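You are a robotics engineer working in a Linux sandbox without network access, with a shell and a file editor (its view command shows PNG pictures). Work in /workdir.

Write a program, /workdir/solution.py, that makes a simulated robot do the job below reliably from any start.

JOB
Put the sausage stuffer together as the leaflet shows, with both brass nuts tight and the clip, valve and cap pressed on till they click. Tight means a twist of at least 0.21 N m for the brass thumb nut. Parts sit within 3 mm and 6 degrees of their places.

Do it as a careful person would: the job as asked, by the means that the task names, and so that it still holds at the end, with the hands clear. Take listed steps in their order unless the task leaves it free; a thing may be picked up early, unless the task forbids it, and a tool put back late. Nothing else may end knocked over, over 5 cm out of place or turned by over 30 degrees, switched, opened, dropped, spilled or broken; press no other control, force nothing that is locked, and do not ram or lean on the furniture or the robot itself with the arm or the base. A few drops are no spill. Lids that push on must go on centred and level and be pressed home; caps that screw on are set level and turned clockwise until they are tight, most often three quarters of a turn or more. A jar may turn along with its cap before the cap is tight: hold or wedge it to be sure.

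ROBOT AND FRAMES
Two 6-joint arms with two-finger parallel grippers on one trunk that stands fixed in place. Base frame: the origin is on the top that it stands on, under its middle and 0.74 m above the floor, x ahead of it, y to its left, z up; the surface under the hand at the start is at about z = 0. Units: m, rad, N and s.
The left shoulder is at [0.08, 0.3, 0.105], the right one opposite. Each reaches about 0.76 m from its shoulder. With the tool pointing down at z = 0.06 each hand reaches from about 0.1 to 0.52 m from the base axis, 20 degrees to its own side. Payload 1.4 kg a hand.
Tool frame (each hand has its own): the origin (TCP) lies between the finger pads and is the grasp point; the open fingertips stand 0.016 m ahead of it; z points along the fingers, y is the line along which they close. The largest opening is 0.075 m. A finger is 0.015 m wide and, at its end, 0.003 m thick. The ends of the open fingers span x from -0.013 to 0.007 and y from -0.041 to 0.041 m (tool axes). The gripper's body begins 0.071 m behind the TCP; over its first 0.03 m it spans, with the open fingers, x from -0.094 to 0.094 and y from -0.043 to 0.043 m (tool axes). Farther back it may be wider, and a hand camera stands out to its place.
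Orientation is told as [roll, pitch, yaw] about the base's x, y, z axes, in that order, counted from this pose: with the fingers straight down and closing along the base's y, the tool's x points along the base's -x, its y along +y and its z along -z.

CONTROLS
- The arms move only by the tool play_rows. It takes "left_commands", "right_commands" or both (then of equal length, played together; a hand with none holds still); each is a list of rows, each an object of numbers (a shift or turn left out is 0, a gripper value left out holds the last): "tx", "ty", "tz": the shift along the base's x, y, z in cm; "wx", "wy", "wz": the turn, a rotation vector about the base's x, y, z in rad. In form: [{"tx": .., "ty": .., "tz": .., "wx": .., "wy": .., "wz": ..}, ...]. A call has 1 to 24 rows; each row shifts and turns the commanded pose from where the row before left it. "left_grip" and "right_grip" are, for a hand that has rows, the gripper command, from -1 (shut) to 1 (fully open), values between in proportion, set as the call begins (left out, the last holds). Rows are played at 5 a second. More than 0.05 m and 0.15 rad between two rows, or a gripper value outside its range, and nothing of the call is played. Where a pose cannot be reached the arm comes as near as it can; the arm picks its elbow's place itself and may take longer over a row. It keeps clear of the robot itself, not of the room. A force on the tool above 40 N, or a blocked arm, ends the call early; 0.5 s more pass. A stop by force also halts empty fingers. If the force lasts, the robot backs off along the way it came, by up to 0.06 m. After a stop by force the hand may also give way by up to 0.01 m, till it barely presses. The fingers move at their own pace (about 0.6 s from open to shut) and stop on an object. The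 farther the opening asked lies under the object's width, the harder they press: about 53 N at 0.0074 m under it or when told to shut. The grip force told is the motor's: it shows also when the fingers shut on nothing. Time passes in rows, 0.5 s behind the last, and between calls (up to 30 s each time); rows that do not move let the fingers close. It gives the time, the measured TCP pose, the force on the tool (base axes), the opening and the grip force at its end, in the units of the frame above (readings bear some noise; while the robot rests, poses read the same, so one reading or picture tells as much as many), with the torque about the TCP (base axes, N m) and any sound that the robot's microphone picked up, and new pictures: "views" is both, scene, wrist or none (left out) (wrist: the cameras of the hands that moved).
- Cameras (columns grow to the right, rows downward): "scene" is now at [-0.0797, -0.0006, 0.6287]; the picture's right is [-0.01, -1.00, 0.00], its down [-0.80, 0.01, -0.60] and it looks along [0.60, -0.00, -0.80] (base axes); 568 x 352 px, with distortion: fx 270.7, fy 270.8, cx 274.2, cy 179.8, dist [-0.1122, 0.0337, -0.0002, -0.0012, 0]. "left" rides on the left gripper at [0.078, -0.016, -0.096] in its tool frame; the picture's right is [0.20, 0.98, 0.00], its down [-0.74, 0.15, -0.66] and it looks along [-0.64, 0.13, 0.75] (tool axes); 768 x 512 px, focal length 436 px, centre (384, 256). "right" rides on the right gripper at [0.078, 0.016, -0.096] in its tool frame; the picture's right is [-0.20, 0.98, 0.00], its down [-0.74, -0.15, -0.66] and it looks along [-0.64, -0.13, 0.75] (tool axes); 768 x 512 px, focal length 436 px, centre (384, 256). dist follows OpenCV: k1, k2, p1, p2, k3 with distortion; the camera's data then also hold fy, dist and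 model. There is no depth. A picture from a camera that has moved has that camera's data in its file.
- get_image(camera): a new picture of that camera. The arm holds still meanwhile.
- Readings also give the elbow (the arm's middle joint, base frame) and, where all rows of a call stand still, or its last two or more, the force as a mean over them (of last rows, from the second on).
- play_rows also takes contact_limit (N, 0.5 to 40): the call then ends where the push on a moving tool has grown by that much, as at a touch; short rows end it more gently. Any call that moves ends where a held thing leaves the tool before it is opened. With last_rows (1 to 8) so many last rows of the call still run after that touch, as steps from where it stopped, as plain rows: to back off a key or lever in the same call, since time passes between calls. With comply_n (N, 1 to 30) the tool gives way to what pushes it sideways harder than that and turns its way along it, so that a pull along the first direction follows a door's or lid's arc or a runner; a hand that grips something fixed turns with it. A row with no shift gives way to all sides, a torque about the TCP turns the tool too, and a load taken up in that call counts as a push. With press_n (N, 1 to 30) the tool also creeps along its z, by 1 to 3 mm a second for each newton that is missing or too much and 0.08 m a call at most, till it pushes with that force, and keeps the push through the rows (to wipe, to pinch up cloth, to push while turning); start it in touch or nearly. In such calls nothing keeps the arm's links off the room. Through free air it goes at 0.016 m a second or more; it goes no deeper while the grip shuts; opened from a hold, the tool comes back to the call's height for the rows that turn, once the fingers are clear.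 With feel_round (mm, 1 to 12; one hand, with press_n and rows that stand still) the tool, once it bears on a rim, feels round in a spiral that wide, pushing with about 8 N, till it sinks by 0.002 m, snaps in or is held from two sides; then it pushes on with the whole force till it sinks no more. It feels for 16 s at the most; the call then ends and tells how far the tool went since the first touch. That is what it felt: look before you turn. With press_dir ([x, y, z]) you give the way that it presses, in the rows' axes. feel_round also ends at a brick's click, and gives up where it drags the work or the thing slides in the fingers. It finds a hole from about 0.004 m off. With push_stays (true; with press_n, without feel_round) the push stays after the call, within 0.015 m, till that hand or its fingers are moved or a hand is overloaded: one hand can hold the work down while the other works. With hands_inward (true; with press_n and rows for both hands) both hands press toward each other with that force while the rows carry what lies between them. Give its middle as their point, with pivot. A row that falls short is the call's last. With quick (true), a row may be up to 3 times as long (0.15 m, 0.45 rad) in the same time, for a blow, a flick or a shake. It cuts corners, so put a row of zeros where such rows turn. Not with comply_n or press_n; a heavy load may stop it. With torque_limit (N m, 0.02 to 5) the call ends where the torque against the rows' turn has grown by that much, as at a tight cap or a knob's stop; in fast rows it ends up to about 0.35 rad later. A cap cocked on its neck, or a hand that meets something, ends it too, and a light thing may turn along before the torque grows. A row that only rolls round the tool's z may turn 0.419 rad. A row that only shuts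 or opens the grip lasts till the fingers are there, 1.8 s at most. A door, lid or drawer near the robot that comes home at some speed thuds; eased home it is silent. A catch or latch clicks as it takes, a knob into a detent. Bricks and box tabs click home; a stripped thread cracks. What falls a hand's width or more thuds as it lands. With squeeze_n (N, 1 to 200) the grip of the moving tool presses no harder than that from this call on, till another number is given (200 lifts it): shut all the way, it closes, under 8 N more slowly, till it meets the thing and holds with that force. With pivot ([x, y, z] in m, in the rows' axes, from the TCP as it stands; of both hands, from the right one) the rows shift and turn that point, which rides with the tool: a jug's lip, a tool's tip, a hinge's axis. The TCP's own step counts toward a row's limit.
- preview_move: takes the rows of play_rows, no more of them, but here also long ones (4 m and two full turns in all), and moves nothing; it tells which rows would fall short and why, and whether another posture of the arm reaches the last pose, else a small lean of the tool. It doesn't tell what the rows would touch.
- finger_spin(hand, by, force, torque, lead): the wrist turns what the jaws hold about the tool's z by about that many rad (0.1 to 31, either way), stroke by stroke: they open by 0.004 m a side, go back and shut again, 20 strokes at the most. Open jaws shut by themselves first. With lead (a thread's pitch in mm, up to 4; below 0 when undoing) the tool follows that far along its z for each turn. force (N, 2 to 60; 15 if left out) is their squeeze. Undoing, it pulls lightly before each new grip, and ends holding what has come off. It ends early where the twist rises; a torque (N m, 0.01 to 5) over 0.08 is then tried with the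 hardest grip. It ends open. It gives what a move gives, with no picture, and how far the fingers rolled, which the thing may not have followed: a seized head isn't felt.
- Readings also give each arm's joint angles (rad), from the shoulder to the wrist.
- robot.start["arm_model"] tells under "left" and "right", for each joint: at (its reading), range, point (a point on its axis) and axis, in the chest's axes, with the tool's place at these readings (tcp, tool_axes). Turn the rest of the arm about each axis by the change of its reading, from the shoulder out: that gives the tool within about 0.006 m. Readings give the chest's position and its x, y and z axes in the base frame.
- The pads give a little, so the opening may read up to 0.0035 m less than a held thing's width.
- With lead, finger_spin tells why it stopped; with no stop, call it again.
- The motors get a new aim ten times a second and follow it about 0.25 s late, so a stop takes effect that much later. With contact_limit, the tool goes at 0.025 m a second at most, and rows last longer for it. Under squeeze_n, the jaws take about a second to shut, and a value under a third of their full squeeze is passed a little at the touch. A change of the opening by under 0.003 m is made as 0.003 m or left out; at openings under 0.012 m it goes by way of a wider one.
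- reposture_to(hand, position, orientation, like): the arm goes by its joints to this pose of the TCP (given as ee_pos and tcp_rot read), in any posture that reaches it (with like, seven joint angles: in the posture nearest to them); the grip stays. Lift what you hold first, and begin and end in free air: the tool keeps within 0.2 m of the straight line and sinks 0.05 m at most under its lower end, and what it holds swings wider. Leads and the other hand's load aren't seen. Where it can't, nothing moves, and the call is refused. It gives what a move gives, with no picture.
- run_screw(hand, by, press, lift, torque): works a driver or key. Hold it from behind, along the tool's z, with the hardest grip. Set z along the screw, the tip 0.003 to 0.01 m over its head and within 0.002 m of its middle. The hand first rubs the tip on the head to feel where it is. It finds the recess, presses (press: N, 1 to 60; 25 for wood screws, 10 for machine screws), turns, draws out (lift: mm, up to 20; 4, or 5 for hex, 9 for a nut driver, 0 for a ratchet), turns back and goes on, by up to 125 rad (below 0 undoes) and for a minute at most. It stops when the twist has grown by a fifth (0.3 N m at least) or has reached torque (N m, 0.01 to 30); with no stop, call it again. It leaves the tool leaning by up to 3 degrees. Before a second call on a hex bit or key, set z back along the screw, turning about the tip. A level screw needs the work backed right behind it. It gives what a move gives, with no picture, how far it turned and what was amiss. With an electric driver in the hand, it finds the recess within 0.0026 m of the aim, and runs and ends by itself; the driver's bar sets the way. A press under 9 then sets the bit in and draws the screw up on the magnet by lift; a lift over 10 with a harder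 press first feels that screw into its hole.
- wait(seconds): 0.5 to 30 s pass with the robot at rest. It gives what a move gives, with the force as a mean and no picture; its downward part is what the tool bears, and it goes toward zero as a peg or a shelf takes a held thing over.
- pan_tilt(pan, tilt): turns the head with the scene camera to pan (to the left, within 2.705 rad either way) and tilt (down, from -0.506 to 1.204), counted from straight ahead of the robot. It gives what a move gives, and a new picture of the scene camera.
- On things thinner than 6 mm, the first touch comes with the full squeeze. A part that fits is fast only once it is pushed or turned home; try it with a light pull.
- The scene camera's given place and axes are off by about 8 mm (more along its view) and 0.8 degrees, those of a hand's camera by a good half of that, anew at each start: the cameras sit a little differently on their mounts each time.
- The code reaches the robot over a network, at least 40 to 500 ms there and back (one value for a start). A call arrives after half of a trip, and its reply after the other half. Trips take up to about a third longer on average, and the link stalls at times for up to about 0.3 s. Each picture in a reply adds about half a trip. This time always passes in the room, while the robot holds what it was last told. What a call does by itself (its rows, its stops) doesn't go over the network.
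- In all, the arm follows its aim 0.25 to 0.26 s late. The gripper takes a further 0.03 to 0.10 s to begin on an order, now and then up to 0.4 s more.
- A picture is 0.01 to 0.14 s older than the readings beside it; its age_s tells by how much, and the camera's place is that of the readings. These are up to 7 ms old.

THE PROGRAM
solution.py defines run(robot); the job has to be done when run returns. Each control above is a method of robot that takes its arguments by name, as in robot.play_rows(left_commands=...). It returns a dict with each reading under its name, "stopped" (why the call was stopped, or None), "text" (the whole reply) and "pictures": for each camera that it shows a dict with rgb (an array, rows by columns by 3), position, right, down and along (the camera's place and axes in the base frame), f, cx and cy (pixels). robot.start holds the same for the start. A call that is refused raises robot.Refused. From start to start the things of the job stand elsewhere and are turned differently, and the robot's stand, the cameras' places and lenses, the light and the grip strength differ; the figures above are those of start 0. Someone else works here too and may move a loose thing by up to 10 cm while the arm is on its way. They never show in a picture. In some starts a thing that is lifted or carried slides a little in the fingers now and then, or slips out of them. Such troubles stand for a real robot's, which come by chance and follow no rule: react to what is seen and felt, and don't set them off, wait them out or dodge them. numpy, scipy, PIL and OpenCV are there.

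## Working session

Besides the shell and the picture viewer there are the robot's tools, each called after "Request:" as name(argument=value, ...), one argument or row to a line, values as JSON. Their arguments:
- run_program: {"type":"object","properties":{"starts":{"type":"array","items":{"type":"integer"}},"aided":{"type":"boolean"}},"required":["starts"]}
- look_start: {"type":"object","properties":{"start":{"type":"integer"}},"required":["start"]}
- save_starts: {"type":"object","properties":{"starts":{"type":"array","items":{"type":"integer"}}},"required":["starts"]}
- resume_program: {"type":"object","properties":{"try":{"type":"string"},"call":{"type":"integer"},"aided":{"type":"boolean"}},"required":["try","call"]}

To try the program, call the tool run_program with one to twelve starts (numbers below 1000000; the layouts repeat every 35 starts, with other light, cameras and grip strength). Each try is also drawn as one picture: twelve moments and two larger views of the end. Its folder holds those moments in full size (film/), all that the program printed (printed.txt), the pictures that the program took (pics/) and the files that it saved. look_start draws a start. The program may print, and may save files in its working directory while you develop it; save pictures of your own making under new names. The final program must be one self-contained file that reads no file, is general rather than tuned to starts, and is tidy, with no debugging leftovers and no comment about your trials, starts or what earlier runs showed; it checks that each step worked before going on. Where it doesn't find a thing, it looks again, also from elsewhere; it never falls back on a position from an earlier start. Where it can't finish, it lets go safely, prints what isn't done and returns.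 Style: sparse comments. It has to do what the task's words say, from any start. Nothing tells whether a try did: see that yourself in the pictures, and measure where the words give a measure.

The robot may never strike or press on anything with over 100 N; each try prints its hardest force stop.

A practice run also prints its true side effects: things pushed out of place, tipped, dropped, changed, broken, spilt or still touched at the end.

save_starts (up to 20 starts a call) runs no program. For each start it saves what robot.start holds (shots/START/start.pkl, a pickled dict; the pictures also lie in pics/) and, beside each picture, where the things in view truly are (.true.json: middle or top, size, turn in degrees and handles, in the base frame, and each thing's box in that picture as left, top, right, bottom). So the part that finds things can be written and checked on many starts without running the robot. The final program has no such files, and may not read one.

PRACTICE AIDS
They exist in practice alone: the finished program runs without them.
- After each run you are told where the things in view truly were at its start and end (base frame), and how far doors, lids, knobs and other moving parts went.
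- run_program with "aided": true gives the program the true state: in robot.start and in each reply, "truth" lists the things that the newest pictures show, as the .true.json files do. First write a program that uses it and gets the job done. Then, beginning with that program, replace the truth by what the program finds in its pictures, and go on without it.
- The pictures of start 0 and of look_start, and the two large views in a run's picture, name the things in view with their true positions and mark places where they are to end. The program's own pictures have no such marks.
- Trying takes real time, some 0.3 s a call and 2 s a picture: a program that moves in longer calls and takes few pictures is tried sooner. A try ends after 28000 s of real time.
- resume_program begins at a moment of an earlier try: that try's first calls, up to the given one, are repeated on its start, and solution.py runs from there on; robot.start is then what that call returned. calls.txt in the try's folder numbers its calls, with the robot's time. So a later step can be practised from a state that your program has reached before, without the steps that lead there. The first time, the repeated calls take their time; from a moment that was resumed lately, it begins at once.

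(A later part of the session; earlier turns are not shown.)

```bash
cd /workdir && cat src/h_world.py src/i_find.py src/k_steps.py src/n_job.py
```

```text
# ---------------------------------------------------------------- the scene

KINDS = ('frame', 'leaflet', 'board', 'barrel', 'yoke', 'piston', 'crank', 'pan', 'horn', 'clip', 'rod', 'cap',
         'nut', 'nut', 'valve')
LEAST_SUPPORT = dict(rod=0.3, barrel=0.38, pan=0.38, crank=0.38, nut=0.38, leaflet=0.35)
FAR = 0.06
SURVEY_FLOOR, CRUISING_FLOOR = 0.19, 0.035
PARKED = np.array([-0.5, -0.35, 1.2, 1.2, 1.57, 0])


class Body(Node):
    def __init__(self, belief, kind):
        super().__init__(belief, np.eye(4), spread(1, 1))
        self.kind, self.shape, self.known, self.fitted = kind, shapes()[kind], False, False

    @property
    def middle(self):
        return apply(self.T, self.shape.mesh.centre)

    def upright_spread(self, shift, turn):
        """A twist covariance from deviations along and about the base's axes, at the body's middle."""
        A = adjoint(inv(self.T) @ pose(self.middle))
        return A @ spread(shift, turn) @ A.T

    def set_down(self, T, shift, turn):
        self.put(Guess(T), 0)
        self.loosen(self.upright_spread(shift, turn))
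        self.known = True


class World:
    def __init__(self, robot):
        self.robot, self.belief, self.clicks = robot, Filter(), 0
        self.arms = [Arm(self, name, robot.start) for name in ('left', 'right')]
        self.head = Node(self.belief, np.eye(4), spread(8, 0.8))
        self.bodies = [Body(self.belief, kind) for kind in KINDS]
        self.floor = SURVEY_FLOOR

    def __getitem__(self, kind):
        return self.bodies[KINDS.index(kind)]

    def other(self, arm):
        return self.arms[arm is self.arms[0]]

    def call(self, control, **arguments):
        try:
            reply = getattr(self.robot, control)(**arguments)
        except self.robot.Refused as refusal:
            raise Trouble(f'{control} was refused: {refusal}')
        if 'time_s' in reply:
            for arm in self.arms:
                arm.read(reply)
        self.clicks += 'click' in reply['text'].lower()
        return reply

    def blockers(self, camera, but=None):
        """The meshes that may hide things from a camera, posed in its frame."""
        items = [(hand_mesh(arm.gap_mm), arm.T) for arm in self.arms]
        items += [(body.shape.mesh, body.T) for body in self.bodies if body.known and body is not but]
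        view = inv(camera)
        return [(mesh, view @ T) for mesh, T in items]

    def find_mount(self, arm, data):
        """Finds where a hand's camera sits, from the fingers that it shows."""
        picture = Picture(data)
        arm.table_tone = picture.table_tone
        fingers = Shape(finger_lofts(arm.width, np.r_[[0.7 * FINGER[0] + 0.3 * FINGER[1]], FINGER[1:]]))
        guess = arm.camera.guess().inverse() @ arm.calibration.guess()
        seen = sight(picture, fingers, guess.T, self.belief.covariance(guess), [])
        if seen and seen.support > 0.3:
            self.belief.absorb(guess, seen.information, seen.pull)

    def picture(self, arm):
        picture = Picture(self.call('get_image', camera=arm.name)['pictures'][arm.name], arm.table_tone)
        arm.moved_to(picture.told @ inv(arm.told_mount))
        if not arm.held:
            picture.blank(picture.silhouette(hand_mesh(arm.gap_mm), inv(arm.camera.local)))
        return picture

    def measure(self, picture, camera, body, slack=0, least_length=40):
        """Fits a body in a picture and takes the result in. None if out of view, else whether it was there."""
        guess = camera.guess().inverse() @ body.guess()
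        seen = sight(picture, body.shape, guess.T, self.belief.covariance(guess) + slack, self.blockers(camera.T, body))
        if seen is None or 0 < seen.length < least_length:
            return None
        if seen.support < LEAST_SUPPORT.get(body.kind, 0.42) or seen.colour < 0.2 or seen.surprise > 28:
            return False
        body.loosen(slack)
        self.belief.absorb(guess, seen.information, seen.pull)
        return True

    def look(self, arm, *focus):
        """Takes a picture, updates all that it shows and gives the bodies that were found."""
        picture, found = self.picture(arm), set()
        for held in (a.held for a in self.arms if a.held):
            held.loosen(spread(0.2, 0.25))
        for body in self.bodies:
            if not body.known:
                continue
            there = self.measure(picture, arm.camera, body, least_length=40 if body in focus else 120)
            if there is False and body in focus:
                there = self.measure(picture, arm.camera, body, self.slack(body))
            if there:
                found.add(body)
        self.latest = picture, arm.camera
        return found

    def slack(self, body):
        """How far a body may have shifted unnoticed."""
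        if body.parent is None:
            return body.upright_spread((6, 6, 0.3), (0.5, 0.5, 6))
        return body.upright_spread(3, 8 if isinstance(body.parent, Calibration) else 4)

    def clearance(self, arm, tools, opening, load=None, ignore=(), floor=0.0, others=None):
        """The least gap that an arm, its hand and its load leave at each tool pose, up to FAR."""
        balls = hand_balls(round(opening / MM))
        if load is not None:
            balls = np.r_[balls, np.c_[load, np.full(len(load), 1.5 * MM)]]
        hand = placed_balls(tools, balls)
        gap = np.minimum((hand[..., 2] - hand[..., 3]).min(1) - floor, FAR)
        own = hand[..., :3] - shoulder(arm.side)
        own[..., 2] = np.maximum(own[..., 2] - 0.02, 0)
        gap = np.minimum(gap, (norm(own) - hand[..., 3]).min(1) - 0.05)
        balls = np.concatenate([hand, link_balls(arm.side, np.nan_to_num(inverse(arm.side, tools)))[:, 2:]], 1)
        centres, radii = balls[..., :3], balls[..., 3]
        gap = np.minimum(gap, (norm(centres[..., :2] - (-0.05, 0)) - radii).min(1) - 0.07)
        other = self.other(arm)
        others = np.array([other.T] if others is None else others)
        for theirs in (link_balls(other.side, inverse(other.side, others)),
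                       placed_balls(others, hand_balls(other.gap_mm))):
            theirs = theirs.reshape(-1, 4)
            near = ((centres > theirs[:, :3].min(0) - 0.12) & (centres < theirs[:, :3].max(0) + 0.12)).all(-1)
            if near.any():
                d, k = cKDTree(theirs[:, :3]).query(centres[near], distance_upper_bound=0.14)
                np.minimum.at(gap, np.nonzero(near)[0], d - radii[near] - np.r_[theirs[:, 3], 0][k] - 0.015)
        for body in self.bodies:
            if body.known and body not in ignore and body.parent is not arm.calibration:
                near = norm(centres - body.middle) - radii < body.shape.mesh.radius + 0.03
                d = body.shape.distance(apply(inv(body.T), centres[near])) - radii[near]
                np.minimum.at(gap, np.nonzero(near)[0], d - (0.004 if body.kind == 'leaflet' else 0))
        return gap


def discover(world, picture, camera):
    pass


# ---------------------------------------------------------------- the leaflet

class Step:
    """A part's seat on its parent, how far out of it the two first meet (mm) and the push that sends it home (N)."""

    def __init__(self, name, body, parent, seat, entry, push, way_out=EZ, clicks=False):
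        self.name, self.body, self.parent, self.push, self.clicks = name, body, parent, push, clicks
        self.local, self.entry, self.way_out = pose(np.multiply(seat, MM)), entry * MM, way_out
        self.nose = way_out * (body.shape.mesh.vertices @ way_out).min()

    @property
    def seat(self):
        return self.parent.T @ self.local

    @property
    def out(self):
        return self.parent.T[:3, :3] @ self.way_out

    @property
    def rise(self):
        return self.out * (self.entry + 0.012)

    @property
    def height(self):
        return (self.body.T - self.seat)[:3, 3] @ self.out

    def error(self):
        """How far the part is from its seat, as a twist in the seat's axes."""
        twists = [twist_between(self.seat, self.body.T @ turn) for turn in self.body.shape.alike]
        twist = min(twists, key=lambda t: norm(t[3:]))
        twist[5] *= not self.body.shape.round
        return twist


def leaflet_steps(world):
    frame, barrel, piston, yoke, rod = (world[kind] for kind in ('frame', 'barrel', 'piston', 'yoke', 'rod'))
    nuts = [body for body in world.bodies if body.kind == 'nut']
    return [Step('drip pan', world['pan'], frame, (0, -115, 14), 3.2, 5),
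            Step('barrel', barrel, frame, (0, 0, 14), 12, 8),
            Step('horn', world['horn'], barrel, (0, -46, 20.5), 35.4, 5),
            Step('clip', world['clip'], barrel, (0, -48, 30.1), 8.9, 28, clicks=True),
            Step('piston', piston, barrel, (0, 0, 71), 24, 15),
            Step('valve', world['valve'], piston, VENT, 4.8, 28, clicks=True),
            Step('yoke', yoke, frame, (0, 0, 143.8), 27.2, 8),
            Step('first nut', nuts[0], frame, (-70, 0, 153.6), 17.7, 5),
            Step('second nut', nuts[1], frame, (70, 0, 153.6), 17.7, 5),
            Step('rod', rod, yoke, (0, 0, -41), 86, 8),
            Step('cap', world['cap'], rod, (0, 0, 116), 13, 28, clicks=True),
            Step('crank', world['crank'], yoke, (16, -45, 28.2), 23, 8, way_out=-EY)]


# ---------------------------------------------------------------- the job

def survey(world):
    """Looks the table over with both hands' cameras, which also calibrates the arms."""
    for arm in world.arms:
        world.find_mount(arm, world.robot.start['pictures'][arm.name])
    for arm in world.arms:
        park(world, arm)
    for arm in world.arms:
        seen = []
        for x, y in ((0.33, 0.05), (0.5, 0.1), (0.48, 0.33), (0.25, 0.33), (0.22, 0.08), (0.35, 0)):
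            marks = (x, y * arm.side, 0) + 0.07 * ALL_ROUND[::3, 0]
            if go_and_see(world, arm, marks, 0.36, unlike=seen[-1:]):
                world.look(arm)
                discover(world, *world.latest)
                seen.append(marks[0] - arm.camera.T[:3, 3])
        park(world, arm)
    world.floor = CRUISING_FLOOR


def do_step(world, step):
    for _ in range(5):
        move = plan_move(world, step.body, step.seat, step.rise)
        if move is None:
            raise Trouble(f'there is no way to take the {step.name}')
        note('move', move.body.kind, move.hold.arm.name, move.stopover is not None)
        pick(world, move.body, move.hold)
        if move.stopover is None:
            Insertion(world, move.hold.arm, step).run()
            park(world, world.other(move.hold.arm))
            return
        put_down(world, move.hold.arm, move.stopover)


def run(robot):
    world = World(robot)
    survey(world)
    for step in leaflet_steps(world):
        do_step(world, step)
```

```bash
cd /workdir && cat src/j_plan.py
```

```text
# ---------------------------------------------------------------- planning paths, views and grasps

JOINT_WEIGHT = np.array([1.0, 1.0, 0.8, 0.5, 0.45, 0.3])
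CRUISING_GAP, LEAST_GAP = 0.014, 0.0012
APPROACH, NEAR = 0.075, 0.028
NARROW, RELEASE = 0.007, 0.003
STOPOVER, DEAD_END = 2.5, 25
PAD_CORNERS = np.array([(-9, -14), (7, 15.5)])
HAND_CORNERS = np.array([(-0.008, 0.016, 1), (0.007, 0.016, 1), (-0.066, -0.059, 1), (-0.098, -0.067, 1),
                         (0.092, -0.086, 1)])

Hold = collections.namedtuple('Hold', 'arm tool site turn')
Move = collections.namedtuple('Move', 'body hold stopover')


def backed(T, distance):
    return T @ pose(-distance * EZ)


def plan_path(world, arm, goal):
    """Tool poses along straight joint moves that keep clear of everything; a lazy roadmap finds the corners."""
    load = apply(arm.held.local, arm.held.shape.cloud) if arm.held else None
    ends = np.array([arm.angles, inverse(arm.side, goal)])
    if not np.isfinite(ends).all():
        raise Trouble('a pose is out of reach')

    def gaps(tools):
        gap = world.clearance(arm, tools, arm.width, load, floor=world.floor)
        if arm.held and arm.held.kind == 'barrel':
            gap[(tools @ arm.held.local)[:, 2, 2] < np.cos(28 * DEG)] = -1
        return gap

    def between(a, b, step):
        return forward(arm.side, np.linspace(a, b, int(abs((b - a) * JOINT_WEIGHT).max() / step) + 2)[1:])

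    def free(tools):
        leeway = end_gaps - 1.5 * MM + 0.2 * norm(tools[:, None, :3, 3] - end_poses[:, :3, 3])
        return gaps(tools) >= np.minimum(leeway.min(1), CRUISING_GAP)

    end_poses = forward(arm.side, ends)
    end_gaps, nodes, rng = gaps(end_poses), ends, np.random.default_rng(0)
    checked = {}
    for count in (0, 40, 120, 240):
        share = np.clip(rng.uniform(-0.4, 1.4, (count, 1)), 0, 1)
        extra = ends[0] + share * (ends[1] - ends[0]) + rng.uniform(0, 1, (count, 1)) * (
            rng.normal(0, 0.2, (count, 6)) / JOINT_WEIGHT ** 0.6 + (0, -0.3, -0.15, 0, 0, 0))
        extra = extra[arm.calibration.room(extra) > 0.04]
        nodes = np.r_[nodes, extra[free(forward(arm.side, extra))]] if len(extra) else nodes
        lengths = norm((nodes[:, None] - nodes) * JOINT_WEIGHT) + 0.05
        for (i, j), passable in checked.items():
            lengths[i, j] = lengths[j, i] = lengths[i, j] * passable
        for _ in range(60):
            before = csgraph.dijkstra(lengths, indices=1, return_predecessors=True)[1]
            route = [0]
            while before[route[-1]] >= 0:
                route.append(before[route[-1]])
            if len(route) == 1:
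                break
            for i, j in zip(route, route[1:]):
                if (i, j) not in checked:
                    checked[i, j] = free(between(nodes[i], nodes[j], 0.02)).all()
                if not checked[i, j]:
                    lengths[i, j] = lengths[j, i] = 0
                    break
            else:
                legs = [between(nodes[i], nodes[j], 0.035 if arm.held else 0.05) for i, j in zip(route, route[1:])]
                return [T for leg in legs for T in (*leg, leg[-1])][:-1]
    raise Trouble('there is no free path')


def reach_cost(arm, tools):
    """A cost for being near a joint's limit at any of the poses along the last but two axis."""
    room = arm.calibration.room(inverse(arm.side, tools)).min(-1)
    return np.where(room > 0.045, np.maximum(1 - room / 0.25, 0) ** 2 * 2.5, np.inf)


def gap_cost(gap):
    return np.where(gap > LEAST_GAP, np.maximum(1 - gap / (7 * MM), 0) ** 2 * 2.5, np.inf)


def plan_view(world, arm, marks, distance, unlike=(), subject=None, others=None):
    """A tool pose whose camera shows the marks, from a direction unlike the given ones."""
    middle = marks.mean(0)
    heading = np.arctan2(*(middle - shoulder(arm.side))[1::-1])
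    grid = np.array(list(itertools.product(
        np.arange(-100, 101, 25), np.arange(-20, 81, 16), (-35, 0, 35), (-0.35, 0, 0.35), (1, 1.3))))
    R = rz(heading) @ rx(grid[:, 2] * DEG) @ ry(-grid[:, 1] * DEG) @ rz(grid[:, 0] * DEG) @ TOOL_DOWN
    rays = unit(np.c_[grid[:, 3], np.full(len(grid), -0.27), np.ones(len(grid))]) @ arm.camera.local[:3, :3].T
    sights = np.einsum('nij,nj->ni', R, rays)
    tools = pose(middle - sights * distance * grid[:, 4:] - R @ arm.camera.local[:3, 3], R)
    cost = reach_cost(arm, tools[:, None]) + 0.3 * norm((inverse(arm.side, tools) - arm.angles) * JOINT_WEIGHT)
    cost += 1.5 * (grid[:, 4] - 1) + abs(grid[:, 3]) + 2 * (sights[:, 2] + 0.72) ** 2
    for direction in unlike:
        cost += 2.5 * (sights @ unit(direction)) ** 2
    order = np.argsort(cost)[:np.isfinite(cost).sum()]
    best, best_cost = None, np.inf
    for batch in np.split(order, range(60, len(order), 60)):
        if not len(batch) or cost[batch[0]] > best_cost:
            break
        for k in batch[world.clearance(arm, tools[batch], arm.width, floor=world.floor, others=others) > 0.018]:
            if cost[k] < best_cost:
                camera = tools[k] @ arm.camera.local
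                blockers = world.blockers(camera, subject)
                blockers[world.arms.index(arm)] = hand_mesh(arm.gap_mm), inv(arm.camera.local)
                p = apply(inv(camera), marks)
                lost = hidden(p, blockers, 4 * MM) | (abs(p[:, :2]) > p[:, 2:] * (0.82, 0.54)).any(1)
                if lost.mean() < 0.8 and cost[k] + 5 * lost.mean() < best_cost:
                    best, best_cost = tools[k], cost[k] + 5 * lost.mean()
    return best


class Grasps:
    """All the tool poses, in a part's frame, that pinch it at one of its sites."""

    def __init__(self, shape):
        poses, details, sites = [], [], []
        leans, offsets = np.arange(-170, 181, 10), list(itertools.product((-5, -1, 3), (5, 9, 12, 14.5, 17)))
        if shape.mesh.radius < 0.013:
            offsets = list(itertools.product(np.arange(-7, 6, 1.5), np.arange(9, 18, 1.5)))
        for site, flip, lean in itertools.product(shape.sites, (1, -1)[:1 + (len(shape.alike) == 1)],
                                                  leans[abs(leans) <= shape.lean]):
            y = flip * np.asarray(site.axis)
            z = rot(y * lean * DEG) @ -EZ
            x = np.cross(y, z)
            face = np.array([u * site.half_length * np.cross(y, EZ) + v * site.half_height * EZ
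                             for u in np.linspace(-1, 1, 9) for v in np.linspace(-1, 1, 9)]) @ np.c_[x, z]
            for offset in offsets:
                depth = np.minimum(face + offset - PAD_CORNERS[0], PAD_CORNERS[1] - face - offset).min(1)
                touch = face[depth > 1.5]
                if len(touch) and np.ptp(touch, axis=0).max() > 3:
                    weak = np.maximum(1 - norm(np.ptp(touch, axis=0)) / 14, 0) + np.maximum(1 - depth.max() / 6, 0)
                    cost = site.cost + 2 * weak ** 2 + (lean / 50) ** 2 + 0.02 * norm(np.subtract(offset, (-1, 6)))
                    poses.append(pose((site.centre - np.c_[x, z] @ offset) * MM, np.c_[x, y, z]))
                    details.append((site.width * MM, cost))
                    sites.append(site)
        poses, details = np.array(poses), np.array(details)
        keep = np.ones(len(poses), bool)
        for width, distance in itertools.product(set(details[:, 0]), (0, 0.012, 0.03)):
            k = np.flatnonzero(keep & (details[:, 0] == width))
            balls = placed_balls(backed(poses[k], distance), hand_balls(round(self.opening(width) / MM)))
            keep[k] = (shape.distance(balls[..., :3]) - balls[..., 3]).min(1) > 2 * MM
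        self.poses, self.widths, self.costs = poses[keep], *details[keep].T
        self.sites = list(itertools.compress(sites, keep))

    @staticmethod
    def opening(width):
        return min(width + 0.014, FULL_OPENING)


@functools.lru_cache()
def grasps_of(shape):
    return Grasps(shape)


class Holds:
    """What it costs to take or leave a part at some poses with each grasp; collisions are checked on demand."""

    def __init__(self, world, arm, body, parts, rise, picking, holds=None, widths=None, ignore=()):
        grasps = grasps_of(body.shape)
        self.world, self.arm, self.parts, self.rise, self.picking = world, arm, parts, rise, picking
        self.holds, self.widths = (grasps.poses, grasps.widths) if holds is None else (holds, widths)
        self.backs, self.ignore = (0.012, 0.035, APPROACH) if picking else (0.012, 0.04), (body, *ignore)
        upward = np.einsum('pi,hij->phj', parts[:, 2, :3], self.holds[:, :3]) + parts[:, None, 2, 3:] * (0, 0, 0, 1)
        lowest = (upward[..., [0, 2, 3]] @ HAND_CORNERS.T).min(-1) - abs(upward[..., 1]) * (self.widths / 2 + 0.008)
        self.cost, self.checked = np.full(lowest.shape, np.inf), np.zeros(lowest.shape, bool)
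        rows, columns = np.nonzero((upward[..., 2] < -0.15) & (lowest > LEAST_GAP))
        tools = parts[rows] @ self.holds[columns]
        stations = np.stack([tools, shifted(tools, rise), backed(tools, self.backs[-1])], 1)
        self.cost[rows, columns] = reach_cost(arm, stations) + 0.5 * (1 + upward[rows, columns, 2])

    def gaps(self, tools, width, opening):
        stations = [(backed(tools, d), opening) for d in (0, *self.backs)]
        stations += [(shifted(tools, t * self.rise), width) for t in (0.5, 1)]
        gap, parked = np.full(len(tools), FAR), [forward(-self.arm.side, PARKED)]
        for poses, jaws in stations:
            left = gap > 0
            if left.any():
                gap[left] = np.minimum(gap[left], self.world.clearance(self.arm, poses[left], jaws, ignore=self.ignore,
                                                                       others=parked))
        return gap

    def confirm(self, rows, columns):
        fresh = ~self.checked[rows, columns]
        for width in set(self.widths[columns[fresh]]):
            k = fresh & (self.widths[columns] == width)
            tools = self.parts[rows[k]] @ self.holds[columns[k]]
            if self.picking:
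                cost = gap_cost(self.gaps(tools, width, Grasps.opening(width)))
                tight = cost > 1.5
                cost[tight] = np.minimum(cost[tight], 1.5 + gap_cost(self.gaps(tools[tight], width, width + NARROW)))
            else:
                cost = gap_cost(self.gaps(tools, width, width + RELEASE) + 0.7 * MM)
            self.cost[rows[k], columns[k]] += cost
        self.checked[rows, columns] = True


def cheapest(base, *ends):
    """The grasp that costs least at all ends together: its cost, its index and the pose to use at each end."""
    while True:
        total = base + sum(end.cost.min(0) for end in ends)
        order = np.argsort(total)[:min(24, np.isfinite(total).sum())]
        if not len(order):
            return np.inf, None, None
        rows = [end.cost[:, order].argmin(0) for end in ends]
        if all(end.checked[r[0], order[0]] for end, r in zip(ends, rows)):
            return total[order[0]], order[0], [r[0] for r in rows]
        for end, r in zip(ends, rows):
            end.confirm(r, order)


def free_spots(world, body):
    """Places on the table, within easy reach, that leave room round a part."""
    spots = np.array(list(itertools.product(np.arange(0.14, 0.47, 0.02), np.arange(-0.38, 0.39, 0.02), [0.01])))
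    room = np.min([norm(spots[:, :2] - shoulder(side)[:2]) - 0.11 for side in (1, -1)], 0)
    for other in world.bodies:
        if other.known and other is not body:
            room = np.minimum(room, cKDTree(apply(other.T, other.shape.cloud)[:, :2]).query(spots[:, :2])[0])
    spare, chosen = room - body.shape.mesh.radius, []
    for k in np.argsort(0.1 * abs(spots[:, 0] - 0.3) - np.minimum(spare, 0.05)):
        if spare[k] > 0.018 and all(norm(spots[k] - c) > 0.075 for c in chosen):
            chosen.append(spots[k])
    return np.array(chosen[:12]).reshape(-1, 3) * (1, 1, 0)


def resting_poses(shape, spots, rests):
    poses = []
    for rest in rests:
        centred = shifted(rest, apply(rest, shape.mesh.centre) * (-1, -1, 0))
        turns = ALL_ROUND[:1] if shape.round and abs(rest[2, 2]) > 0.9 else ALL_ROUND[::2]
        poses += [pose(spot, R) @ centred for spot in spots for R in turns]
    return np.array(poses).reshape(-1, 4, 4)


def best_leg(body, starts, ends):
    """The cost of the best way to carry a part from one set of poses to another, and the hold for it."""
    grasps = grasps_of(body.shape)
    legs = [(*cheapest(grasps.costs, start, end), start) for start, end in zip(starts, ends)]
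    cost, grasp, rows, start = min(legs, key=lambda leg: leg[0])
    if grasp is None:
        return np.inf, None
    turn = body.shape.alike[rows[0]]
    return cost, Hold(start.arm, turn @ grasps.poses[grasp], grasps.sites[grasp], turn)


def holds_at(world, body, T, rise, picking, ignore=()):
    return [Holds(world, arm, body, T @ body.shape.alike, rise, picking, ignore=ignore) for arm in world.arms]


def plan_stopover(world, body, picks, seats, limit):
    """The cheapest move to a free place on the table, counting the way on to the seats if any are given."""
    shape, costs = body.shape, grasps_of(body.shape).costs
    stops = resting_poses(shape, free_spots(world, body), shape.rests if shape.round else shape.rests[:1])
    holds = [holds_at(world, body, T, 0.03 * EZ, True) for T in stops]

    def hope(there):
        first, second = (min((costs + a.cost.min(0) + b.cost.min(0)).min() for a, b in zip(there, ends))
                         for ends in (picks, seats or there))
        return STOPOVER + first + min(second, DEAD_END)

    move, hopes = None, np.array([hope(there) for there in holds])
    for _ in range(25):
        if not len(hopes) or hopes.min() >= limit:
            break
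        k = hopes.argmin()
        cost, hold = best_leg(body, picks, holds[k])
        cost += STOPOVER + min(best_leg(body, holds[k], seats or holds[k])[0], DEAD_END)
        if cost < limit:
            limit, move = cost, Move(body, hold, stops[k])
        hopes = np.array([hope(there) if old < limit else old for old, there in zip(hopes, holds)])
        hopes[k] = np.inf
    return move


def plan_move(world, body, seat, rise):
    """The next move toward seating a part: straight there, by way of the table, or clearing away a neighbour."""
    lift = lift_for(world, body)
    picks, seats = holds_at(world, body, body.T, lift, True), holds_at(world, body, seat, rise, False)
    cost, hold = best_leg(body, picks, seats)
    move = Move(body, hold, None) if hold else None
    if best_leg(body, picks, picks)[1]:
        least = best_leg(body, seats, seats)[0]
        if cost > least + STOPOVER:
            move = plan_stopover(world, body, picks, seats, cost) or move
        return move
    loose = [other for other in world.bodies if other.known and other.shape.sites and not other.fitted
             and other is not body]
    loose.sort(key=lambda other: norm(other.middle - body.middle) - other.shape.mesh.radius)
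    for count in (1, 2):
        for others in itertools.combinations(loose[:4], count):
            picks = holds_at(world, body, body.T, lift, True, others)
            if best_leg(body, picks, picks)[1]:
                for other in others:
                    move = move or plan_stopover(world, other, holds_at(world, other, other.T, lift_for(world, other),
                                                                        True), None, np.inf)
            if move:
                return move
    return None


def lift_for(world, body):
    """How far a part has to go straight up to come free of where it is."""
    heights = np.arange(0.02, 0.11, 0.005)
    gaps = np.full(len(heights), FAR)
    cloud = apply(body.T, body.shape.cloud) + heights[:, None, None] * EZ
    for other in world.bodies:
        if other.known and other is not body and other.kind != 'leaflet':
            gaps = np.minimum(gaps, other.shape.distance(apply(inv(other.T), cloud)).min(1))
    return (heights[np.argmax(gaps > 6 * MM)] + 0.008) * EZ
```

```bash
cd /workdir && cat src/m_handle.py; cat build.py; cat dev/hooks.py
```

```text
# ---------------------------------------------------------------- handling parts

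def travel(world, arm, goal):
    stopped = arm.follow(plan_path(world, arm, goal))
    if stopped:
        raise Trouble(f'the {arm.name} arm was stopped on its way: {stopped}')


def park(world, arm):
    if norm(arm.angles - PARKED) > 0.2:
        travel(world, arm, forward(arm.side, PARKED))


def marks_of(body):
    points = body.shape.cloud
    return apply(body.T, points[np.linspace(0, len(points) - 1, 16).astype(int)])


def go_and_see(world, arm, marks, distance, **wishes):
    """Brings an arm's camera to where it shows the marks; False if there is no such place."""
    view = plan_view(world, arm, marks, distance, **wishes)
    if view is not None:
        travel(world, arm, view)
    return view is not None


def take_hold(world, body, hold):
    """Makes a part ride with the hand that has closed on it, lined up between the pads."""
    arm, site = hold.arm, hold.site
    body.put(body.guess(), 0, arm.calibration)
    centre = apply(hold.turn, np.multiply(site.centre, MM))
    lever = adjoint(pose(centre, inv(body.local)[:3, :3]))
    body.loosen(lever @ spread((0.5, 2, 0.5), (3, 1.5, 3)) @ lever.T)
    across = body.local[1, :3]
    rows, misses, widths = [np.r_[across, np.cross(centre, across)]], [-apply(body.local, centre)[1]], [0.3 * MM]
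    for direction, half in ((np.cross(site.axis, EZ), site.half_length), (EZ, site.half_height)):
        if half > 2 and body.kind != 'horn':
            direction = hold.turn[:3, :3] @ direction
            rows.append(np.r_[0, 0, 0, np.cross(direction, across)])
            misses.append(-direction @ across)
            widths.append(1.2 * DEG)
    rows = np.array(rows) / np.array(widths)[:, None]
    world.belief.absorb(arm.calibration.guess().inverse() @ body.guess(), rows.T @ rows,
                        rows.T @ np.divide(misses, widths))
    arm.held, arm.grasped, body.fitted = body, centre, False


def check_held(world, arm, shift=1.0, turn=2.5):
    """Looks at the part in a hand, allowing for it having slid between the pads."""
    body = arm.held
    lever = adjoint(pose(arm.grasped, inv(body.local)[:3, :3]))
    body.loosen(lever @ spread((shift, 0.1, shift), (0.3, turn, 0.3)) @ lever.T)
    if body not in world.look(arm, body):
        raise Trouble(f'the {body.kind} does not show in the hand')


def pick(world, body, hold):
    arm, width, lift = hold.arm, hold.site.width * MM, lift_for(world, body)
    planned = body.T @ hold.tool
    park(world, world.other(arm))
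    checker = Holds(world, arm, body, body.T[None], lift, True)
    wide, narrow = (checker.gaps(planned[None], width, jaws)[0] for jaws in (Grasps.opening(width), width + NARROW))
    opening = Grasps.opening(width) if wide > min(narrow - 0.5 * MM, 2.5 * MM) else width + NARROW
    travel(world, arm, backed(planned, APPROACH))
    arm.grip(opening)
    for distance in (NEAR, 0.012):
        body.loosen(body.upright_spread((0.7, 0.7, 0.1), (0.1, 0.1, 1)))
        if body not in world.look(arm, body):
            raise Missing(body)
        goal = body.T @ hold.tool
        note('pick', body.kind, twist_between(planned, goal))
        if (norm(goal[:3, 3] - planned[:3, 3]) > 8 * MM or checker.gaps(goal[None], width, opening)[0] < 0.3 * MM
                or reach_cost(arm, goal[None]) == np.inf):
            raise Trouble(f'the {body.kind} lies otherwise than planned for')
        arm.settle(backed(goal, distance), within=1.2 * MM)
    arm.glide(goal, 0.004, contact_limit=12)
    arm.settle(goal, within=0.9 * MM, tries=2, contact_limit=12)
    note('at grasp', arm.miss(goal, np.zeros(3)) @ goal[:3, :3] / MM)
    if norm(arm.miss(goal, np.zeros(3))) > 3 * MM:
        raise Trouble(f'the fingers did not get round the {body.kind}')
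    arm.grip(0)
    note('width', arm.width / MM, hold.site.width)
    if not -4.5 * MM < arm.width - width < 2.5 * MM:
        arm.grip(opening)
        raise Trouble(f'the fingers did not close on the {body.kind}')
    take_hold(world, body, hold)
    arm.calibration.shake(0.7)
    stopped = arm.glide(shifted(arm.T, lift), 0.006)
    if stopped:
        raise Trouble(f'the {body.kind} did not come up: {stopped}')
    check_held(world, arm, 0.5, 2)


def best_turn(world, arm, T, rise):
    """Of the turns that leave a held part alike, the one in which it is best put at T."""
    body = arm.held
    ends = Holds(world, arm, body, T @ body.shape.alike, rise, False, inv(body.local)[None], np.array([arm.width]))
    rows = cheapest(0, ends)[2]
    if rows is None:
        raise Trouble(f'the {body.kind} cannot be put there as it is held')
    return body.shape.alike[rows[0]]


def let_go(world, arm, parent=None):
    """Opens a hand as far as there is room and draws it back."""
    body = arm.held
    body.put(body.guess(), body.upright_spread(0.6, 1.2), parent)
    arm.held = None
    way = np.array([backed(arm.T, d) for d in (0, 0.012, 0.04)])
    openings = np.minimum(arm.width + np.array([0.016, 0.011, 0.007, 0.0045]), FULL_OPENING)
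    roomy = [jaws for jaws in openings if world.clearance(arm, way, jaws, ignore=(body,)).min() > 1.5 * MM]
    arm.grip(roomy[0] if roomy else openings[-1])
    arm.calibration.shake(0.7)
    arm.glide(way[1], 0.003)
    arm.glide(way[2], 0.008)


def put_down(world, arm, T):
    body = arm.held
    T = T @ best_turn(world, arm, T, 0.03 * EZ)
    travel(world, arm, shifted(T, 0.03 * EZ) @ inv(body.local))
    check_held(world, arm)
    arm.settle(shifted(T, 0.006 * EZ) @ inv(body.local), within=1.5 * MM)
    arm.glide(shifted(T, -0.001 * EZ) @ inv(body.local), 0.003, contact_limit=8)
    note('put down', (body.T - T)[:3, 3] / MM)
    let_go(world, arm)
    body.loosen(body.upright_spread((1.5, 1.5, 1), 3))
    rest_on_table(world, body)
    if body not in world.look(arm, body):
        raise Missing(body)


def rest_on_table(world, body):
    """Takes in that a part lies on the table in the nearest of its resting poses."""
    up = body.T[2, :3]
    ways = [rest @ turn for rest in body.shape.rests for turn in body.shape.alike]
    rest = max(ways, key=lambda T: T[2, :3] @ up)
    if body.shape.round and abs(rest[2, 2]) < 0.9:
        rest = rest @ pose(R=rz(swing(up * (1, 1, 0), rest[2, :3])[2]))
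    level = turned(body.T, swing(body.T[:3, :3] @ rest[2, :3], EZ), body.middle)
    level[2, 3] = rest[2, 3]
    world.belief.tie(body.guess(), level, body.upright_spread((300, 300, 0.3), (0.4, 0.4, 300)))


class Insertion:
    """Guides a held part onto its seat, watched by both hands' cameras."""

    def __init__(self, world, arm, step):
        self.world, self.arm, self.step, self.body = world, arm, step, step.body
        self.turn, self.watched = best_turn(world, arm, step.seat, step.rise), False

    def goal(self, height):
        return shifted(self.step.seat @ self.turn, height * self.step.out) @ inv(self.body.local)

    @property
    def nose(self):
        return apply(self.body.local @ inv(self.turn), self.step.nose)

    def look(self):
        for arm in (self.arm, self.world.other(self.arm))[:1 + self.watched]:
            self.world.look(arm, self.body, self.step.parent)
        note('look', self.step.name, self.step.error())

    def hover(self):
        world, arm, step = self.world, self.arm, self.step
        travel(world, arm, self.goal(step.entry + 0.012))
        check_held(world, arm)
        mouth = apply(step.seat, step.nose) + step.entry * step.out
        marks = np.r_[marks_of(self.body)[::2], mouth + 0.012 * ALL_ROUND[::3, 0]]
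        way = [arm.T, self.goal(0), backed(self.goal(0), 0.04)]
        self.watched = go_and_see(world, world.other(arm), marks, 0.17, unlike=[mouth - arm.camera.T[:3, 3]],
                                  subject=self.body, others=way)

    def enter(self):
        """Lines the part up and lowers it a little way in."""
        arm, step = self.arm, self.step
        depth = min(step.entry - 1.5 * MM, 4 * MM)
        for attempt in range(3):
            arm.settle(self.goal(step.entry + 0.007), self.nose, 1.5 * MM)
            self.look()
            arm.glide(self.goal(step.entry + 0.002), 0.003)
            arm.trim(self.goal(step.entry), self.nose, step.out)
            self.look()
            arm.trim(self.goal(step.entry), self.nose, step.out)
            note('above', self.step.error())
            stopped = arm.glide(self.goal(step.entry - depth - 1.5 * MM), 0.002, contact_limit=7)
            note('probe', stopped, self.step.error(), (step.entry - step.height) / MM)
            if step.height < step.entry - 0.6 * depth:
                return
        arm.play([arm.aim] * 3, press_n=10, feel_round=3, press_dir=list(-step.out))
        note('felt', self.step.error())

    def press(self, force):
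        self.arm.play([self.arm.aim] * 8, press_n=force, press_dir=list(-self.step.out))
        note('pressed', force, self.step.error(), self.world.clicks, self.arm.force)

    def run(self):
        arm, step = self.arm, self.step
        self.hover()
        self.enter()
        stopped = arm.glide(self.goal(0), 0.004, contact_limit=10)
        note('slid', stopped, self.step.error())
        self.look()
        self.press(step.push)
        self.look()
        let_go(self.world, arm, step.parent)
        self.look()
        self.body.fitted = True
#!/usr/bin/env python3
"""build.py final | build.py [truth=1] [stop=NAME] [skip=a,b] [state=FILE] [extra=FILE]"""
import sys,glob,re,base64,zlib
src=''.join(open(f).read() for f in sorted(glob.glob('/workdir/src/*.py')))
if sys.argv[1:]==['final']:
    src=re.sub(r'^ *note\(.*\)\n','',src,flags=re.M)
    assert 'note(' not in src
else:
    cfg=dict(a.split('=',1) for a in sys.argv[1:])
    if 'skip' in cfg: cfg['skip']=cfg['skip'].split(',')
    if 'state' in cfg:
        f,=glob.glob(cfg['state']); print('resume at call',int(re.search(r'state_(\d+)',f).group(1)),f)
        cfg['state']=base64.b64encode(zlib.compress(open(f,'rb').read())).decode()
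    t=open('/workdir/dev/truth.py').read(); t=t[:t.index('def show')]
    src+='\n\nCONFIG=%r\n'%cfg+t+open('/workdir/dev/hooks.py').read()
    if 'extra' in cfg: src+=open(cfg['extra']).read()
compile(src,'solution.py','exec'); open('/workdir/solution.py','w').write(src)


# ================================================================ dev hooks
import pickle, time, traceback, base64, zlib, io
np.set_printoptions(linewidth=220, suppress=True, precision=2)
DEV = dict(calls=0, log=[], looks=[], out=None, time=0, world=None)


def note(*items):
    text = []
    for x in items:
        if isinstance(x, np.ndarray) and x.shape == (6,):
            x = '[%.1f %.1f %.1f | %.1f %.1f %.1f]' % (*x[:3] / MM, *x[3:] / DEG)
        elif isinstance(x, (float, np.floating)):
            x = '%.2f' % x
        text.append(str(x))
    if DEV['out']:
        DEV['out'].write('#%d %.0fs %s\n' % (DEV['calls'], DEV['time'], ' '.join(text)))
        DEV['out'].flush()


class Recorder:
    def __init__(self, robot):
        self.robot, self.start, self.Refused = robot, robot.start, robot.Refused
        self.keep('start', {}, robot.start)

    def keep(self, name, kw, reply):
        slim = dict(reply)
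        slim['pictures'] = {k: {a: b for a, b in v.items() if a != 'rgb'} for k, v in reply.get('pictures', {}).items()}
        DEV['log'].append((DEV['calls'], name, kw, slim))
        DEV['time'], DEV['reply'] = reply.get('time_s', DEV['time']), reply

    def __getattr__(self, name):
        def call(**kw):
            reply = getattr(self.robot, name)(**kw)
            DEV['calls'] += 1
            self.keep(name, kw, reply)
            odd = [t for t in reply['text'].splitlines() if not t.startswith(('left', 'right', 'time_s', 'chest', 'head'))]
            if odd and name != 'get_image':
                note('   reply:', ' / '.join(odd)[:300])
            return reply
        return call


def snapshot(world):
    state = dict(P=world.belief.P, calls=DEV['calls'], floor=world.floor, head=world.head.local, arms=[], bodies=[])
    owners = [a.calibration for a in world.arms] + world.bodies
    for a in world.arms:
        state['arms'].append((a.calibration.values, a.calibration.q, a.calibration.slack, a.camera.local, a.aim, a.bias,
                              a.table_tone, a.opening, world.bodies.index(a.held) if a.held else None,
                              getattr(a, 'grasped', None)))
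    for b in world.bodies:
        state['bodies'].append((b.local, owners.index(b.parent) if b.parent else None, b.known, b.fitted))
    return pickle.loads(pickle.dumps(state))


def checkpoint(world, name):
    pickle.dump(snapshot(world), open('state_%04d_%s.pkl' % (DEV['calls'], name.replace(' ', '_')), 'wb'))


_look = World.look


def _logged_look(self, arm, *focus):
    before = snapshot(self)
    found = _look(self, arm, *focus)
    before['P'] = before['P'].astype(np.float32)
    DEV['looks'].append((DEV['calls'], arm.name, [self.bodies.index(b) for b in focus], before,
                         dict(snapshot(self), P=None), [a.width for a in self.arms]))
    return found


World.look = _logged_look


def restore(world, state):
    owners = [a.calibration for a in world.arms] + world.bodies
    world.belief.P, world.floor, world.head.local, DEV['calls'] = state['P'], state['floor'], state['head'], state['calls']
    for a, s in zip(world.arms, state['arms']):
        (a.calibration.values, a.calibration.q, a.calibration.slack, a.camera.local, a.aim, a.bias, a.table_tone,
         a.opening, held, a.grasped) = s
        a.calibration.cached = None
        a.held = None if held is None else world.bodies[held]
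    for b, (b.local, parent, b.known, b.fitted) in zip(world.bodies, state['bodies']):
        b.parent = None if parent is None else owners[parent]


_measure = World.measure


def _logged_measure(self, picture, camera, body, slack=0, least_length=40):
    global sight
    keep, plain = [], sight
    sight = lambda *a: keep.append(plain(*a)) or keep[-1]
    before = body.T
    try:
        there = _measure(self, picture, camera, body, slack, least_length)
    finally:
        sight = plain
    s = keep[-1]
    if s is not None and s.length and there is not None and (least_length <= 40 or not there):
        note('      saw' if there else '      MISSED', body.kind, 'sup %.2f col %.2f len %d sur %.1f' % (
            s.support, s.colour, s.length, s.surprise), twist_between(before, body.T) if there else '')
    return there


World.measure = _logged_measure


def discover_by_truth(world, picture, camera):
    things = DEV['reply']['truth']
    for t in things['things'] if isinstance(things, dict) else things:
        if t['name'] not in TN:
            continue
        kind, poses = truth_poses(t)
        if any(b.known and b.kind == kind and (kind != 'nut' or norm(b.middle - t['centre']) < 0.02) for b in world.bodies):
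            continue
        body = next((b for b in world.bodies if b.kind == kind and not b.known), None)
        if body is None:
            continue
        best = None
        for T in poses if len(poses) > 1 else []:
            body.set_down(T, (1.5, 1.5, 0.5), (0.5, 0.5, 12))
            g = camera.guess().inverse() @ body.guess()
            s = sight(picture, body.shape, g.T, world.belief.covariance(g), world.blockers(camera.T, body))
            if s and s.support > 0.4 and (best is None or s.merit > best[0]):
                best = s.merit, T
        body.known = False
        if best or len(poses) == 1:
            body.set_down(best[1] if best else poses[0], (2, 2, 0.4), (0.4, 0.4, 10 if best else 2))
            world.measure(picture, camera, body)


_do_step, _run, _survey = do_step, run, survey


def do_step(world, step):
    if step.body.fitted:
        return
    checkpoint(world, step.name)
    if step.name == CONFIG.get('stop'):
        raise KeyboardInterrupt
    note('=====', step.name)
    _do_step(world, step)


def survey(world):
    DEV['world'] = world
    if CONFIG.get('state'):
        restore(world, pickle.loads(zlib.decompress(base64.b64decode(CONFIG['state']))))
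    else:
        _survey(world)
        for b in world.bodies:
            note('found', b.kind, b.known, b.middle / MM)
    for step in leaflet_steps(world):
        if step.name in CONFIG.get('skip', ()):
            step.body.fitted = True


if CONFIG.get('truth'):
    discover = discover_by_truth


def run(robot):
    DEV['out'] = open('log.txt', 'w')
    t0 = time.time()
    try:
        _run(Recorder(robot))
    except KeyboardInterrupt:
        pass
    except Exception:
        note(traceback.format_exc())
        print(traceback.format_exc()[-400:])
    print('calls', DEV['calls'], 'robot %.0fs real %.0fs cpu %.0fs' % (DEV['time'], time.time() - t0, time.process_time()))
    checkpoint(DEV['world'], 'end')
    pickle.dump(DEV['log'], open('log.pkl', 'wb'))
    pickle.dump(DEV['looks'], open('looks.pkl', 'wb'))
```

```bash
cd /workdir && cat dev/j.py dev/runs.py dev/lib.py dev/o.py; python3 dev/j.py 013 28 62; ls runs
```

```text
exec(open('/workdir/dev/runs.py').read())
R=Run(sys.argv[1])
def told(r,n):
    a,b,c=r[n+'_tcp_rot']; return pose(r[n+'_ee_pos'],rz(c)@ry(b)@rx(a)@TOOL_DOWN)
lo,hi=int(sys.argv[2]),int(sys.argv[3])
C={n:told(R.log[0][3],n) for n in('left','right')}; q0={n:inverse(1 if n=='left' else -1,C[n]) for n in C}
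for c,name,kw,r in R.log[1:]:
    if name!='play_rows': continue
    for n,side in (('left',1),('right',-1)):
        if n+'_commands' not in kw: continue
        a0=inverse(side,C[n])
        for row in kw[n+'_commands']:
            C[n]=pose(C[n][:3,3]+np.array([row.get(k,0) for k in('tx','ty','tz')])/100,rot([row.get(k,0) for k in('wx','wy','wz')])@C[n][:3,:3])
        q=inverse(side,told(r,n)); a=inverse(side,C[n])
        f=lambda v:' '.join('%6.1f'%np.clip(x*1e3,-999,999) for x in v)
        if lo<=c<=hi: print('%3d %s n%2d'%(c,n[0],len(kw[n+'_commands'])),'da',f(a-a0),'| dq',f(q-q0[n]),'| lag',f(a-q),'S' if r['stopped'] else '', 'P' if 'press_n' in kw else '','c' if 'contact_limit' in kw else '','g' if n+'_grip' in kw else '')
        q0[n]=q
        if r['stopped'] or 'press_n' in kw: C[n]=told(r,n)
exec(open('/workdir/dev/lib.py').read())
_h=open('/workdir/dev/hooks.py').read(); DEV={}
exec(_h[_h.index('def restore'):_h.index('_measure = World')])
def rundir(n): return glob.glob('/workdir/runs/%s*'%n)[0]
class Run:
    class Refused(Exception): pass
    def __init__(s,n):
        s.d=rundir(n); s.log=pickle.load(open(s.d+'/log.pkl','rb')); s.k=0
        files=sorted(glob.glob(s.d+'/pics/*.png'),key=lambda f:int(os.path.basename(f).split('_')[0])); s.files={}
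        by={}
        for f in files: by.setdefault(os.path.basename(f)[:-4].split('_')[1],[]).append((f,json.load(open(f[:-4]+'.json'))))
        for c,name,kw,r in s.log:
            for cam,p in r['pictures'].items():
                while by.get(cam):
                    f,j=by[cam].pop(0)
                    if abs(np.array(j['position'])-p['position']).max()<1e-6 and abs(np.array(j['along'])-p['along']).max()<1e-6: s.files[c,cam]=f; break
        s.byc={c:(name,kw,r) for c,name,kw,r in s.log}
        s.start=s.reply(0)
        if not s.start['pictures']: s.start['pictures']=pickle.load(open('/workdir/shots/0/start.pkl','rb'))['pictures']
        if os.path.exists(s.d+'/looks.pkl'): s.looks={l[0]:l for l in pickle.load(open(s.d+'/looks.pkl','rb'))}
    def reply(s,c):
        r=dict(s.byc[c][2]); r['pictures']={cam:dict(p,rgb=cv2.imread(s.files[c,cam])[...,::-1]) for cam,p in r['pictures'].items()}; return r
    def __getattr__(s,name):
        if name not in ('play_rows','get_image','pan_tilt','wait'): raise AttributeError(name)
        def call(**kw):
            s.k+=1; assert s.log[s.k][1]==name,(s.k,name); return s.reply(s.log[s.k][0])
        return call
    def world(s,c,after=True):
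        """world, arm and picture of the look at call c"""
        _,name,focus,st0,st1,widths=s.looks[c]; w=World(s)
        restore(w,pickle.loads(pickle.dumps(dict(st1 if after else st0,P=st0['P'].astype(float)))))
        for a,x in zip(w.arms,widths): a.width=x
        arm=w.arms[name=='right']; pic=Picture(s.reply(c)['pictures'][name],arm.table_tone)
        if not arm.held: pic.blank(pic.silhouette(hand_mesh(arm.gap_mm),inv(arm.camera.local)))
        w.focus=[w.bodies[i] for i in focus]
        return w,arm,pic
    def overlay(s,c,kinds=None,size=(700,470),full=False,plain=False,gain=1.3):
        w,arm,pic=s.world(c); V=inv(arm.camera.T)
        bs=[b for b in w.bodies if b.known and (b.kind in kinds if kinds else full or b in w.focus)]
        items=[(b.shape.mesh,V@b.T) for b in bs]; bl=w.blockers(arm.camera.T)
        box=(0,0,*pic.size) if full else None
        if not full:
            px=Edges(pic,*items[0],[]).pixels if not kinds else np.concatenate([Edges(pic,m,T,[]).pixels for b,(m,T) in zip(bs,items) if b.kind==kinds[0]])
            if not kinds: px=Edges(pic,w.focus[0].shape.mesh,V@w.focus[0].T,[]).pixels
            box=(*(px.min(0)-25),*(px.max(0)+25)) if len(px) else None
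        return show(pic,[] if plain else items,size,gain,False,bl,box)
import sys,os,pickle,json,glob,time
os.environ.setdefault('OMP_NUM_THREADS','1'); os.environ.setdefault('OPENBLAS_NUM_THREADS','1')
for f in sorted(glob.glob('/workdir/src/*.py')): exec(compile(open(f).read(),f,'exec'))
sys.path.insert(0,'/workdir/dev')
from mont import *
np.set_printoptions(linewidth=200,suppress=True,precision=2)
exec(open('/workdir/dev/truth.py').read())
def note(*a): pass
exec(open('/workdir/dev/runs.py').read())
R=Run(sys.argv[1]); ims=[]; lab=[]
for a in sys.argv[2:]:
    c,*k=a.split(':'); k=k[0].split(',') if k else None; plain=c.endswith('p'); full=c.endswith('f'); c=int(c.rstrip('pf'))
    ims.append(R.overlay(c,k,(640,430),full=full,plain=plain)); lab.append(a)
mont(ims,min(3,len(ims)) if len(ims)!=4 else 2,labels=lab)
 28 r n17 da -846.7   84.9  -75.7  128.5 -306.3 -999.0 | dq -834.4   84.2  -73.3   97.8 -277.4 -999.0 | lag   -4.7    2.1   -4.8   15.2  -16.3  -44.1    
 30 r n22 da -581.0 -136.6 -383.0 -218.4  287.4  999.0 | dq -582.1 -133.5 -389.3 -186.0  266.9  999.0 | lag   -3.5   -1.0    1.5  -17.2    4.2   15.0    
 31 r n24 da  999.0  613.4  -59.4   31.2   57.8  100.2 | dq  999.0  617.6  -68.0   11.1   57.0  105.5 | lag   -0.2   -5.2   10.0    2.9    4.9    9.7    
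 32 r n14 da  695.3  382.2  -73.3   21.5    8.2   49.1 | dq  691.9  369.2  -55.0   15.4    7.3   48.5 | lag    3.2    7.8   -8.4    9.0    5.9   10.3    
 33 r n 1 da    0.0    0.0    0.0    0.0    0.0    0.0 | dq    0.6    5.2   -7.5    1.4    0.3    0.6 | lag    2.6    2.6   -0.9    7.6    5.7    9.7    g
 35 r n 4 da   -6.9   25.2  152.2 -195.9  -22.8  -29.1 | dq   -4.3   27.2  143.6 -168.6   -7.7   -9.9 | lag   -0.1    0.7    7.8  -19.8   -9.4   -9.5    
 37 r n 2 da    6.7   22.4   21.7  -47.8   12.6   -1.3 | dq    5.5   16.2   33.4  -63.3    2.5   -4.8 | lag    1.1    6.9   -3.9   -4.2    0.7   -6.1    
 38 r n 1 da   -3.6    3.7  -13.7   32.5  -12.1   18.8 | dq   -3.4    8.4  -16.5   18.7   -4.1    0.8 | lag    1.0    2.2   -1.2    9.5   -7.3   11.9    
 39 r n 3 da    2.3   13.5   29.5  -56.3   14.2    5.8 | dq    2.4   19.0   14.7  -28.4    2.6    9.3 | lag    0.9   -3.4   13.7  -18.3    4.3    8.4   c 
 40 r n 1 da    0.0    0.0    0.0    0.0    0.0    0.0 | dq    0.1    0.6   -0.6   -2.1    0.3    0.1 | lag    0.7   -4.0   14.3  -16.3    4.0    8.3    g
 41 r n 5 da   -1.1  -15.6  -97.6  117.5   -2.0  -12.5 | dq   -2.3  -10.6  -87.0   92.3   -1.9   -2.4 | lag    2.0   -9.0    3.7    8.9    4.0   -1.8    
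 43 r n14 da -402.8  -59.1   94.6  -10.8 -127.0 -666.8 | dq -401.6  -72.5  102.0    3.6 -115.5 -655.3 | lag    0.8    4.5   -3.8   -5.5   -7.5  -13.3    
 45 r n 1 da   15.8   59.5  -82.0   89.2   36.1  -10.7 | dq   15.5   60.2  -80.9   61.4   21.3  -17.8 | lag    1.1    3.8   -4.9   22.3    7.2   -6.2    
 46 r n 1 da   -4.5    0.1    1.2   10.3    3.9   22.6 | dq   -5.0    4.8  -10.2   30.6    5.1    4.6 | lag    1.5   -1.0    6.5    2.0    6.1   11.8    
 47 r n 1 da    4.2   -6.7   12.5  -37.4  -12.8    6.0 | dq    4.5   -1.2   13.8  -19.4   -2.1    5.0 | lag    1.3   -6.4    5.2  -16.0   -4.6   12.8    
 48 r n 1 da   -3.7   -5.4   -8.4   -1.1    6.6    1.0 | dq   -2.4   -3.8   -2.4   -8.6    1.4    5.8 | lag   -0.0   -8.0   -0.9   -8.5    0.7    8.0    
 50 r n 2 da   -2.8    5.8   15.9   -3.8   -8.1  -23.0 | dq   -1.5    0.2   13.9   -7.2   -1.9   -7.0 | lag   -1.3   -2.4    1.2   -5.0   -5.6   -8.1    
 51 r n 1 da    0.0    0.0   -0.0   -1.1   12.9   -0.5 | dq   -1.3    2.4   -3.2    1.8    1.9   -5.3 | lag   -0.0   -4.8    4.4   -7.9    5.3   -3.2    
 52 r n 1 da    0.0   -0.0    0.0   -0.5  -12.6    4.4 | dq    1.5   -3.0    4.1   -2.8   -1.1   -0.3 | lag   -1.5   -1.9    0.3   -5.7   -6.1    1.5    
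 54 r n 3 da   -2.1    7.9   13.0  -11.0   -4.2   12.0 | dq   -2.3    2.8   15.1  -11.1   -3.3    3.0 | lag   -1.3    3.3   -1.8   -5.6   -7.0   10.6   c 
 55 r n 1 da   -0.2    5.2  -10.5   -0.0   -0.9    1.8 | dq   -0.8   10.7  -17.5    0.7   -1.5   -0.3 | lag   -0.6   -2.3    5.1   -6.3   -6.3   12.6   c 
 57 r n 8 da    0.0    0.0    0.0    0.0    0.0    0.0 | dq    1.0   -1.7   16.8  -13.6    1.5    2.8 | lag   -1.6   -0.6  -11.6    7.3   -7.8    9.8  P  
 59 r n 1 da    0.0    0.0    0.0    0.0    0.0    0.0 | dq    0.9   -0.0    8.9  -12.2    1.7    1.2 | lag   -0.9    0.0   -8.9   12.2   -1.7   -1.2    g
 60 r n 5 da   -3.8  -12.4  -36.3   49.5   -6.6  -12.2 | dq   -5.8   -3.0  -33.8   37.0   -6.3   -2.7 | lag    1.1   -9.4  -11.4   24.6   -2.0  -10.7    
 61 r n 5 da   -4.2  -20.2  -94.9  117.1   15.2  -10.4 | dq   -4.6  -20.0  -96.3  116.9    0.7   -4.6 | lag    1.5   -9.6  -10.0   24.8   12.5  -16.5    
003_start0
004_start0
005_start0
006_start9
007_start12
007_start27
008_start27
009_start12
010_start12
011_start12
012_start11
013_start11
```

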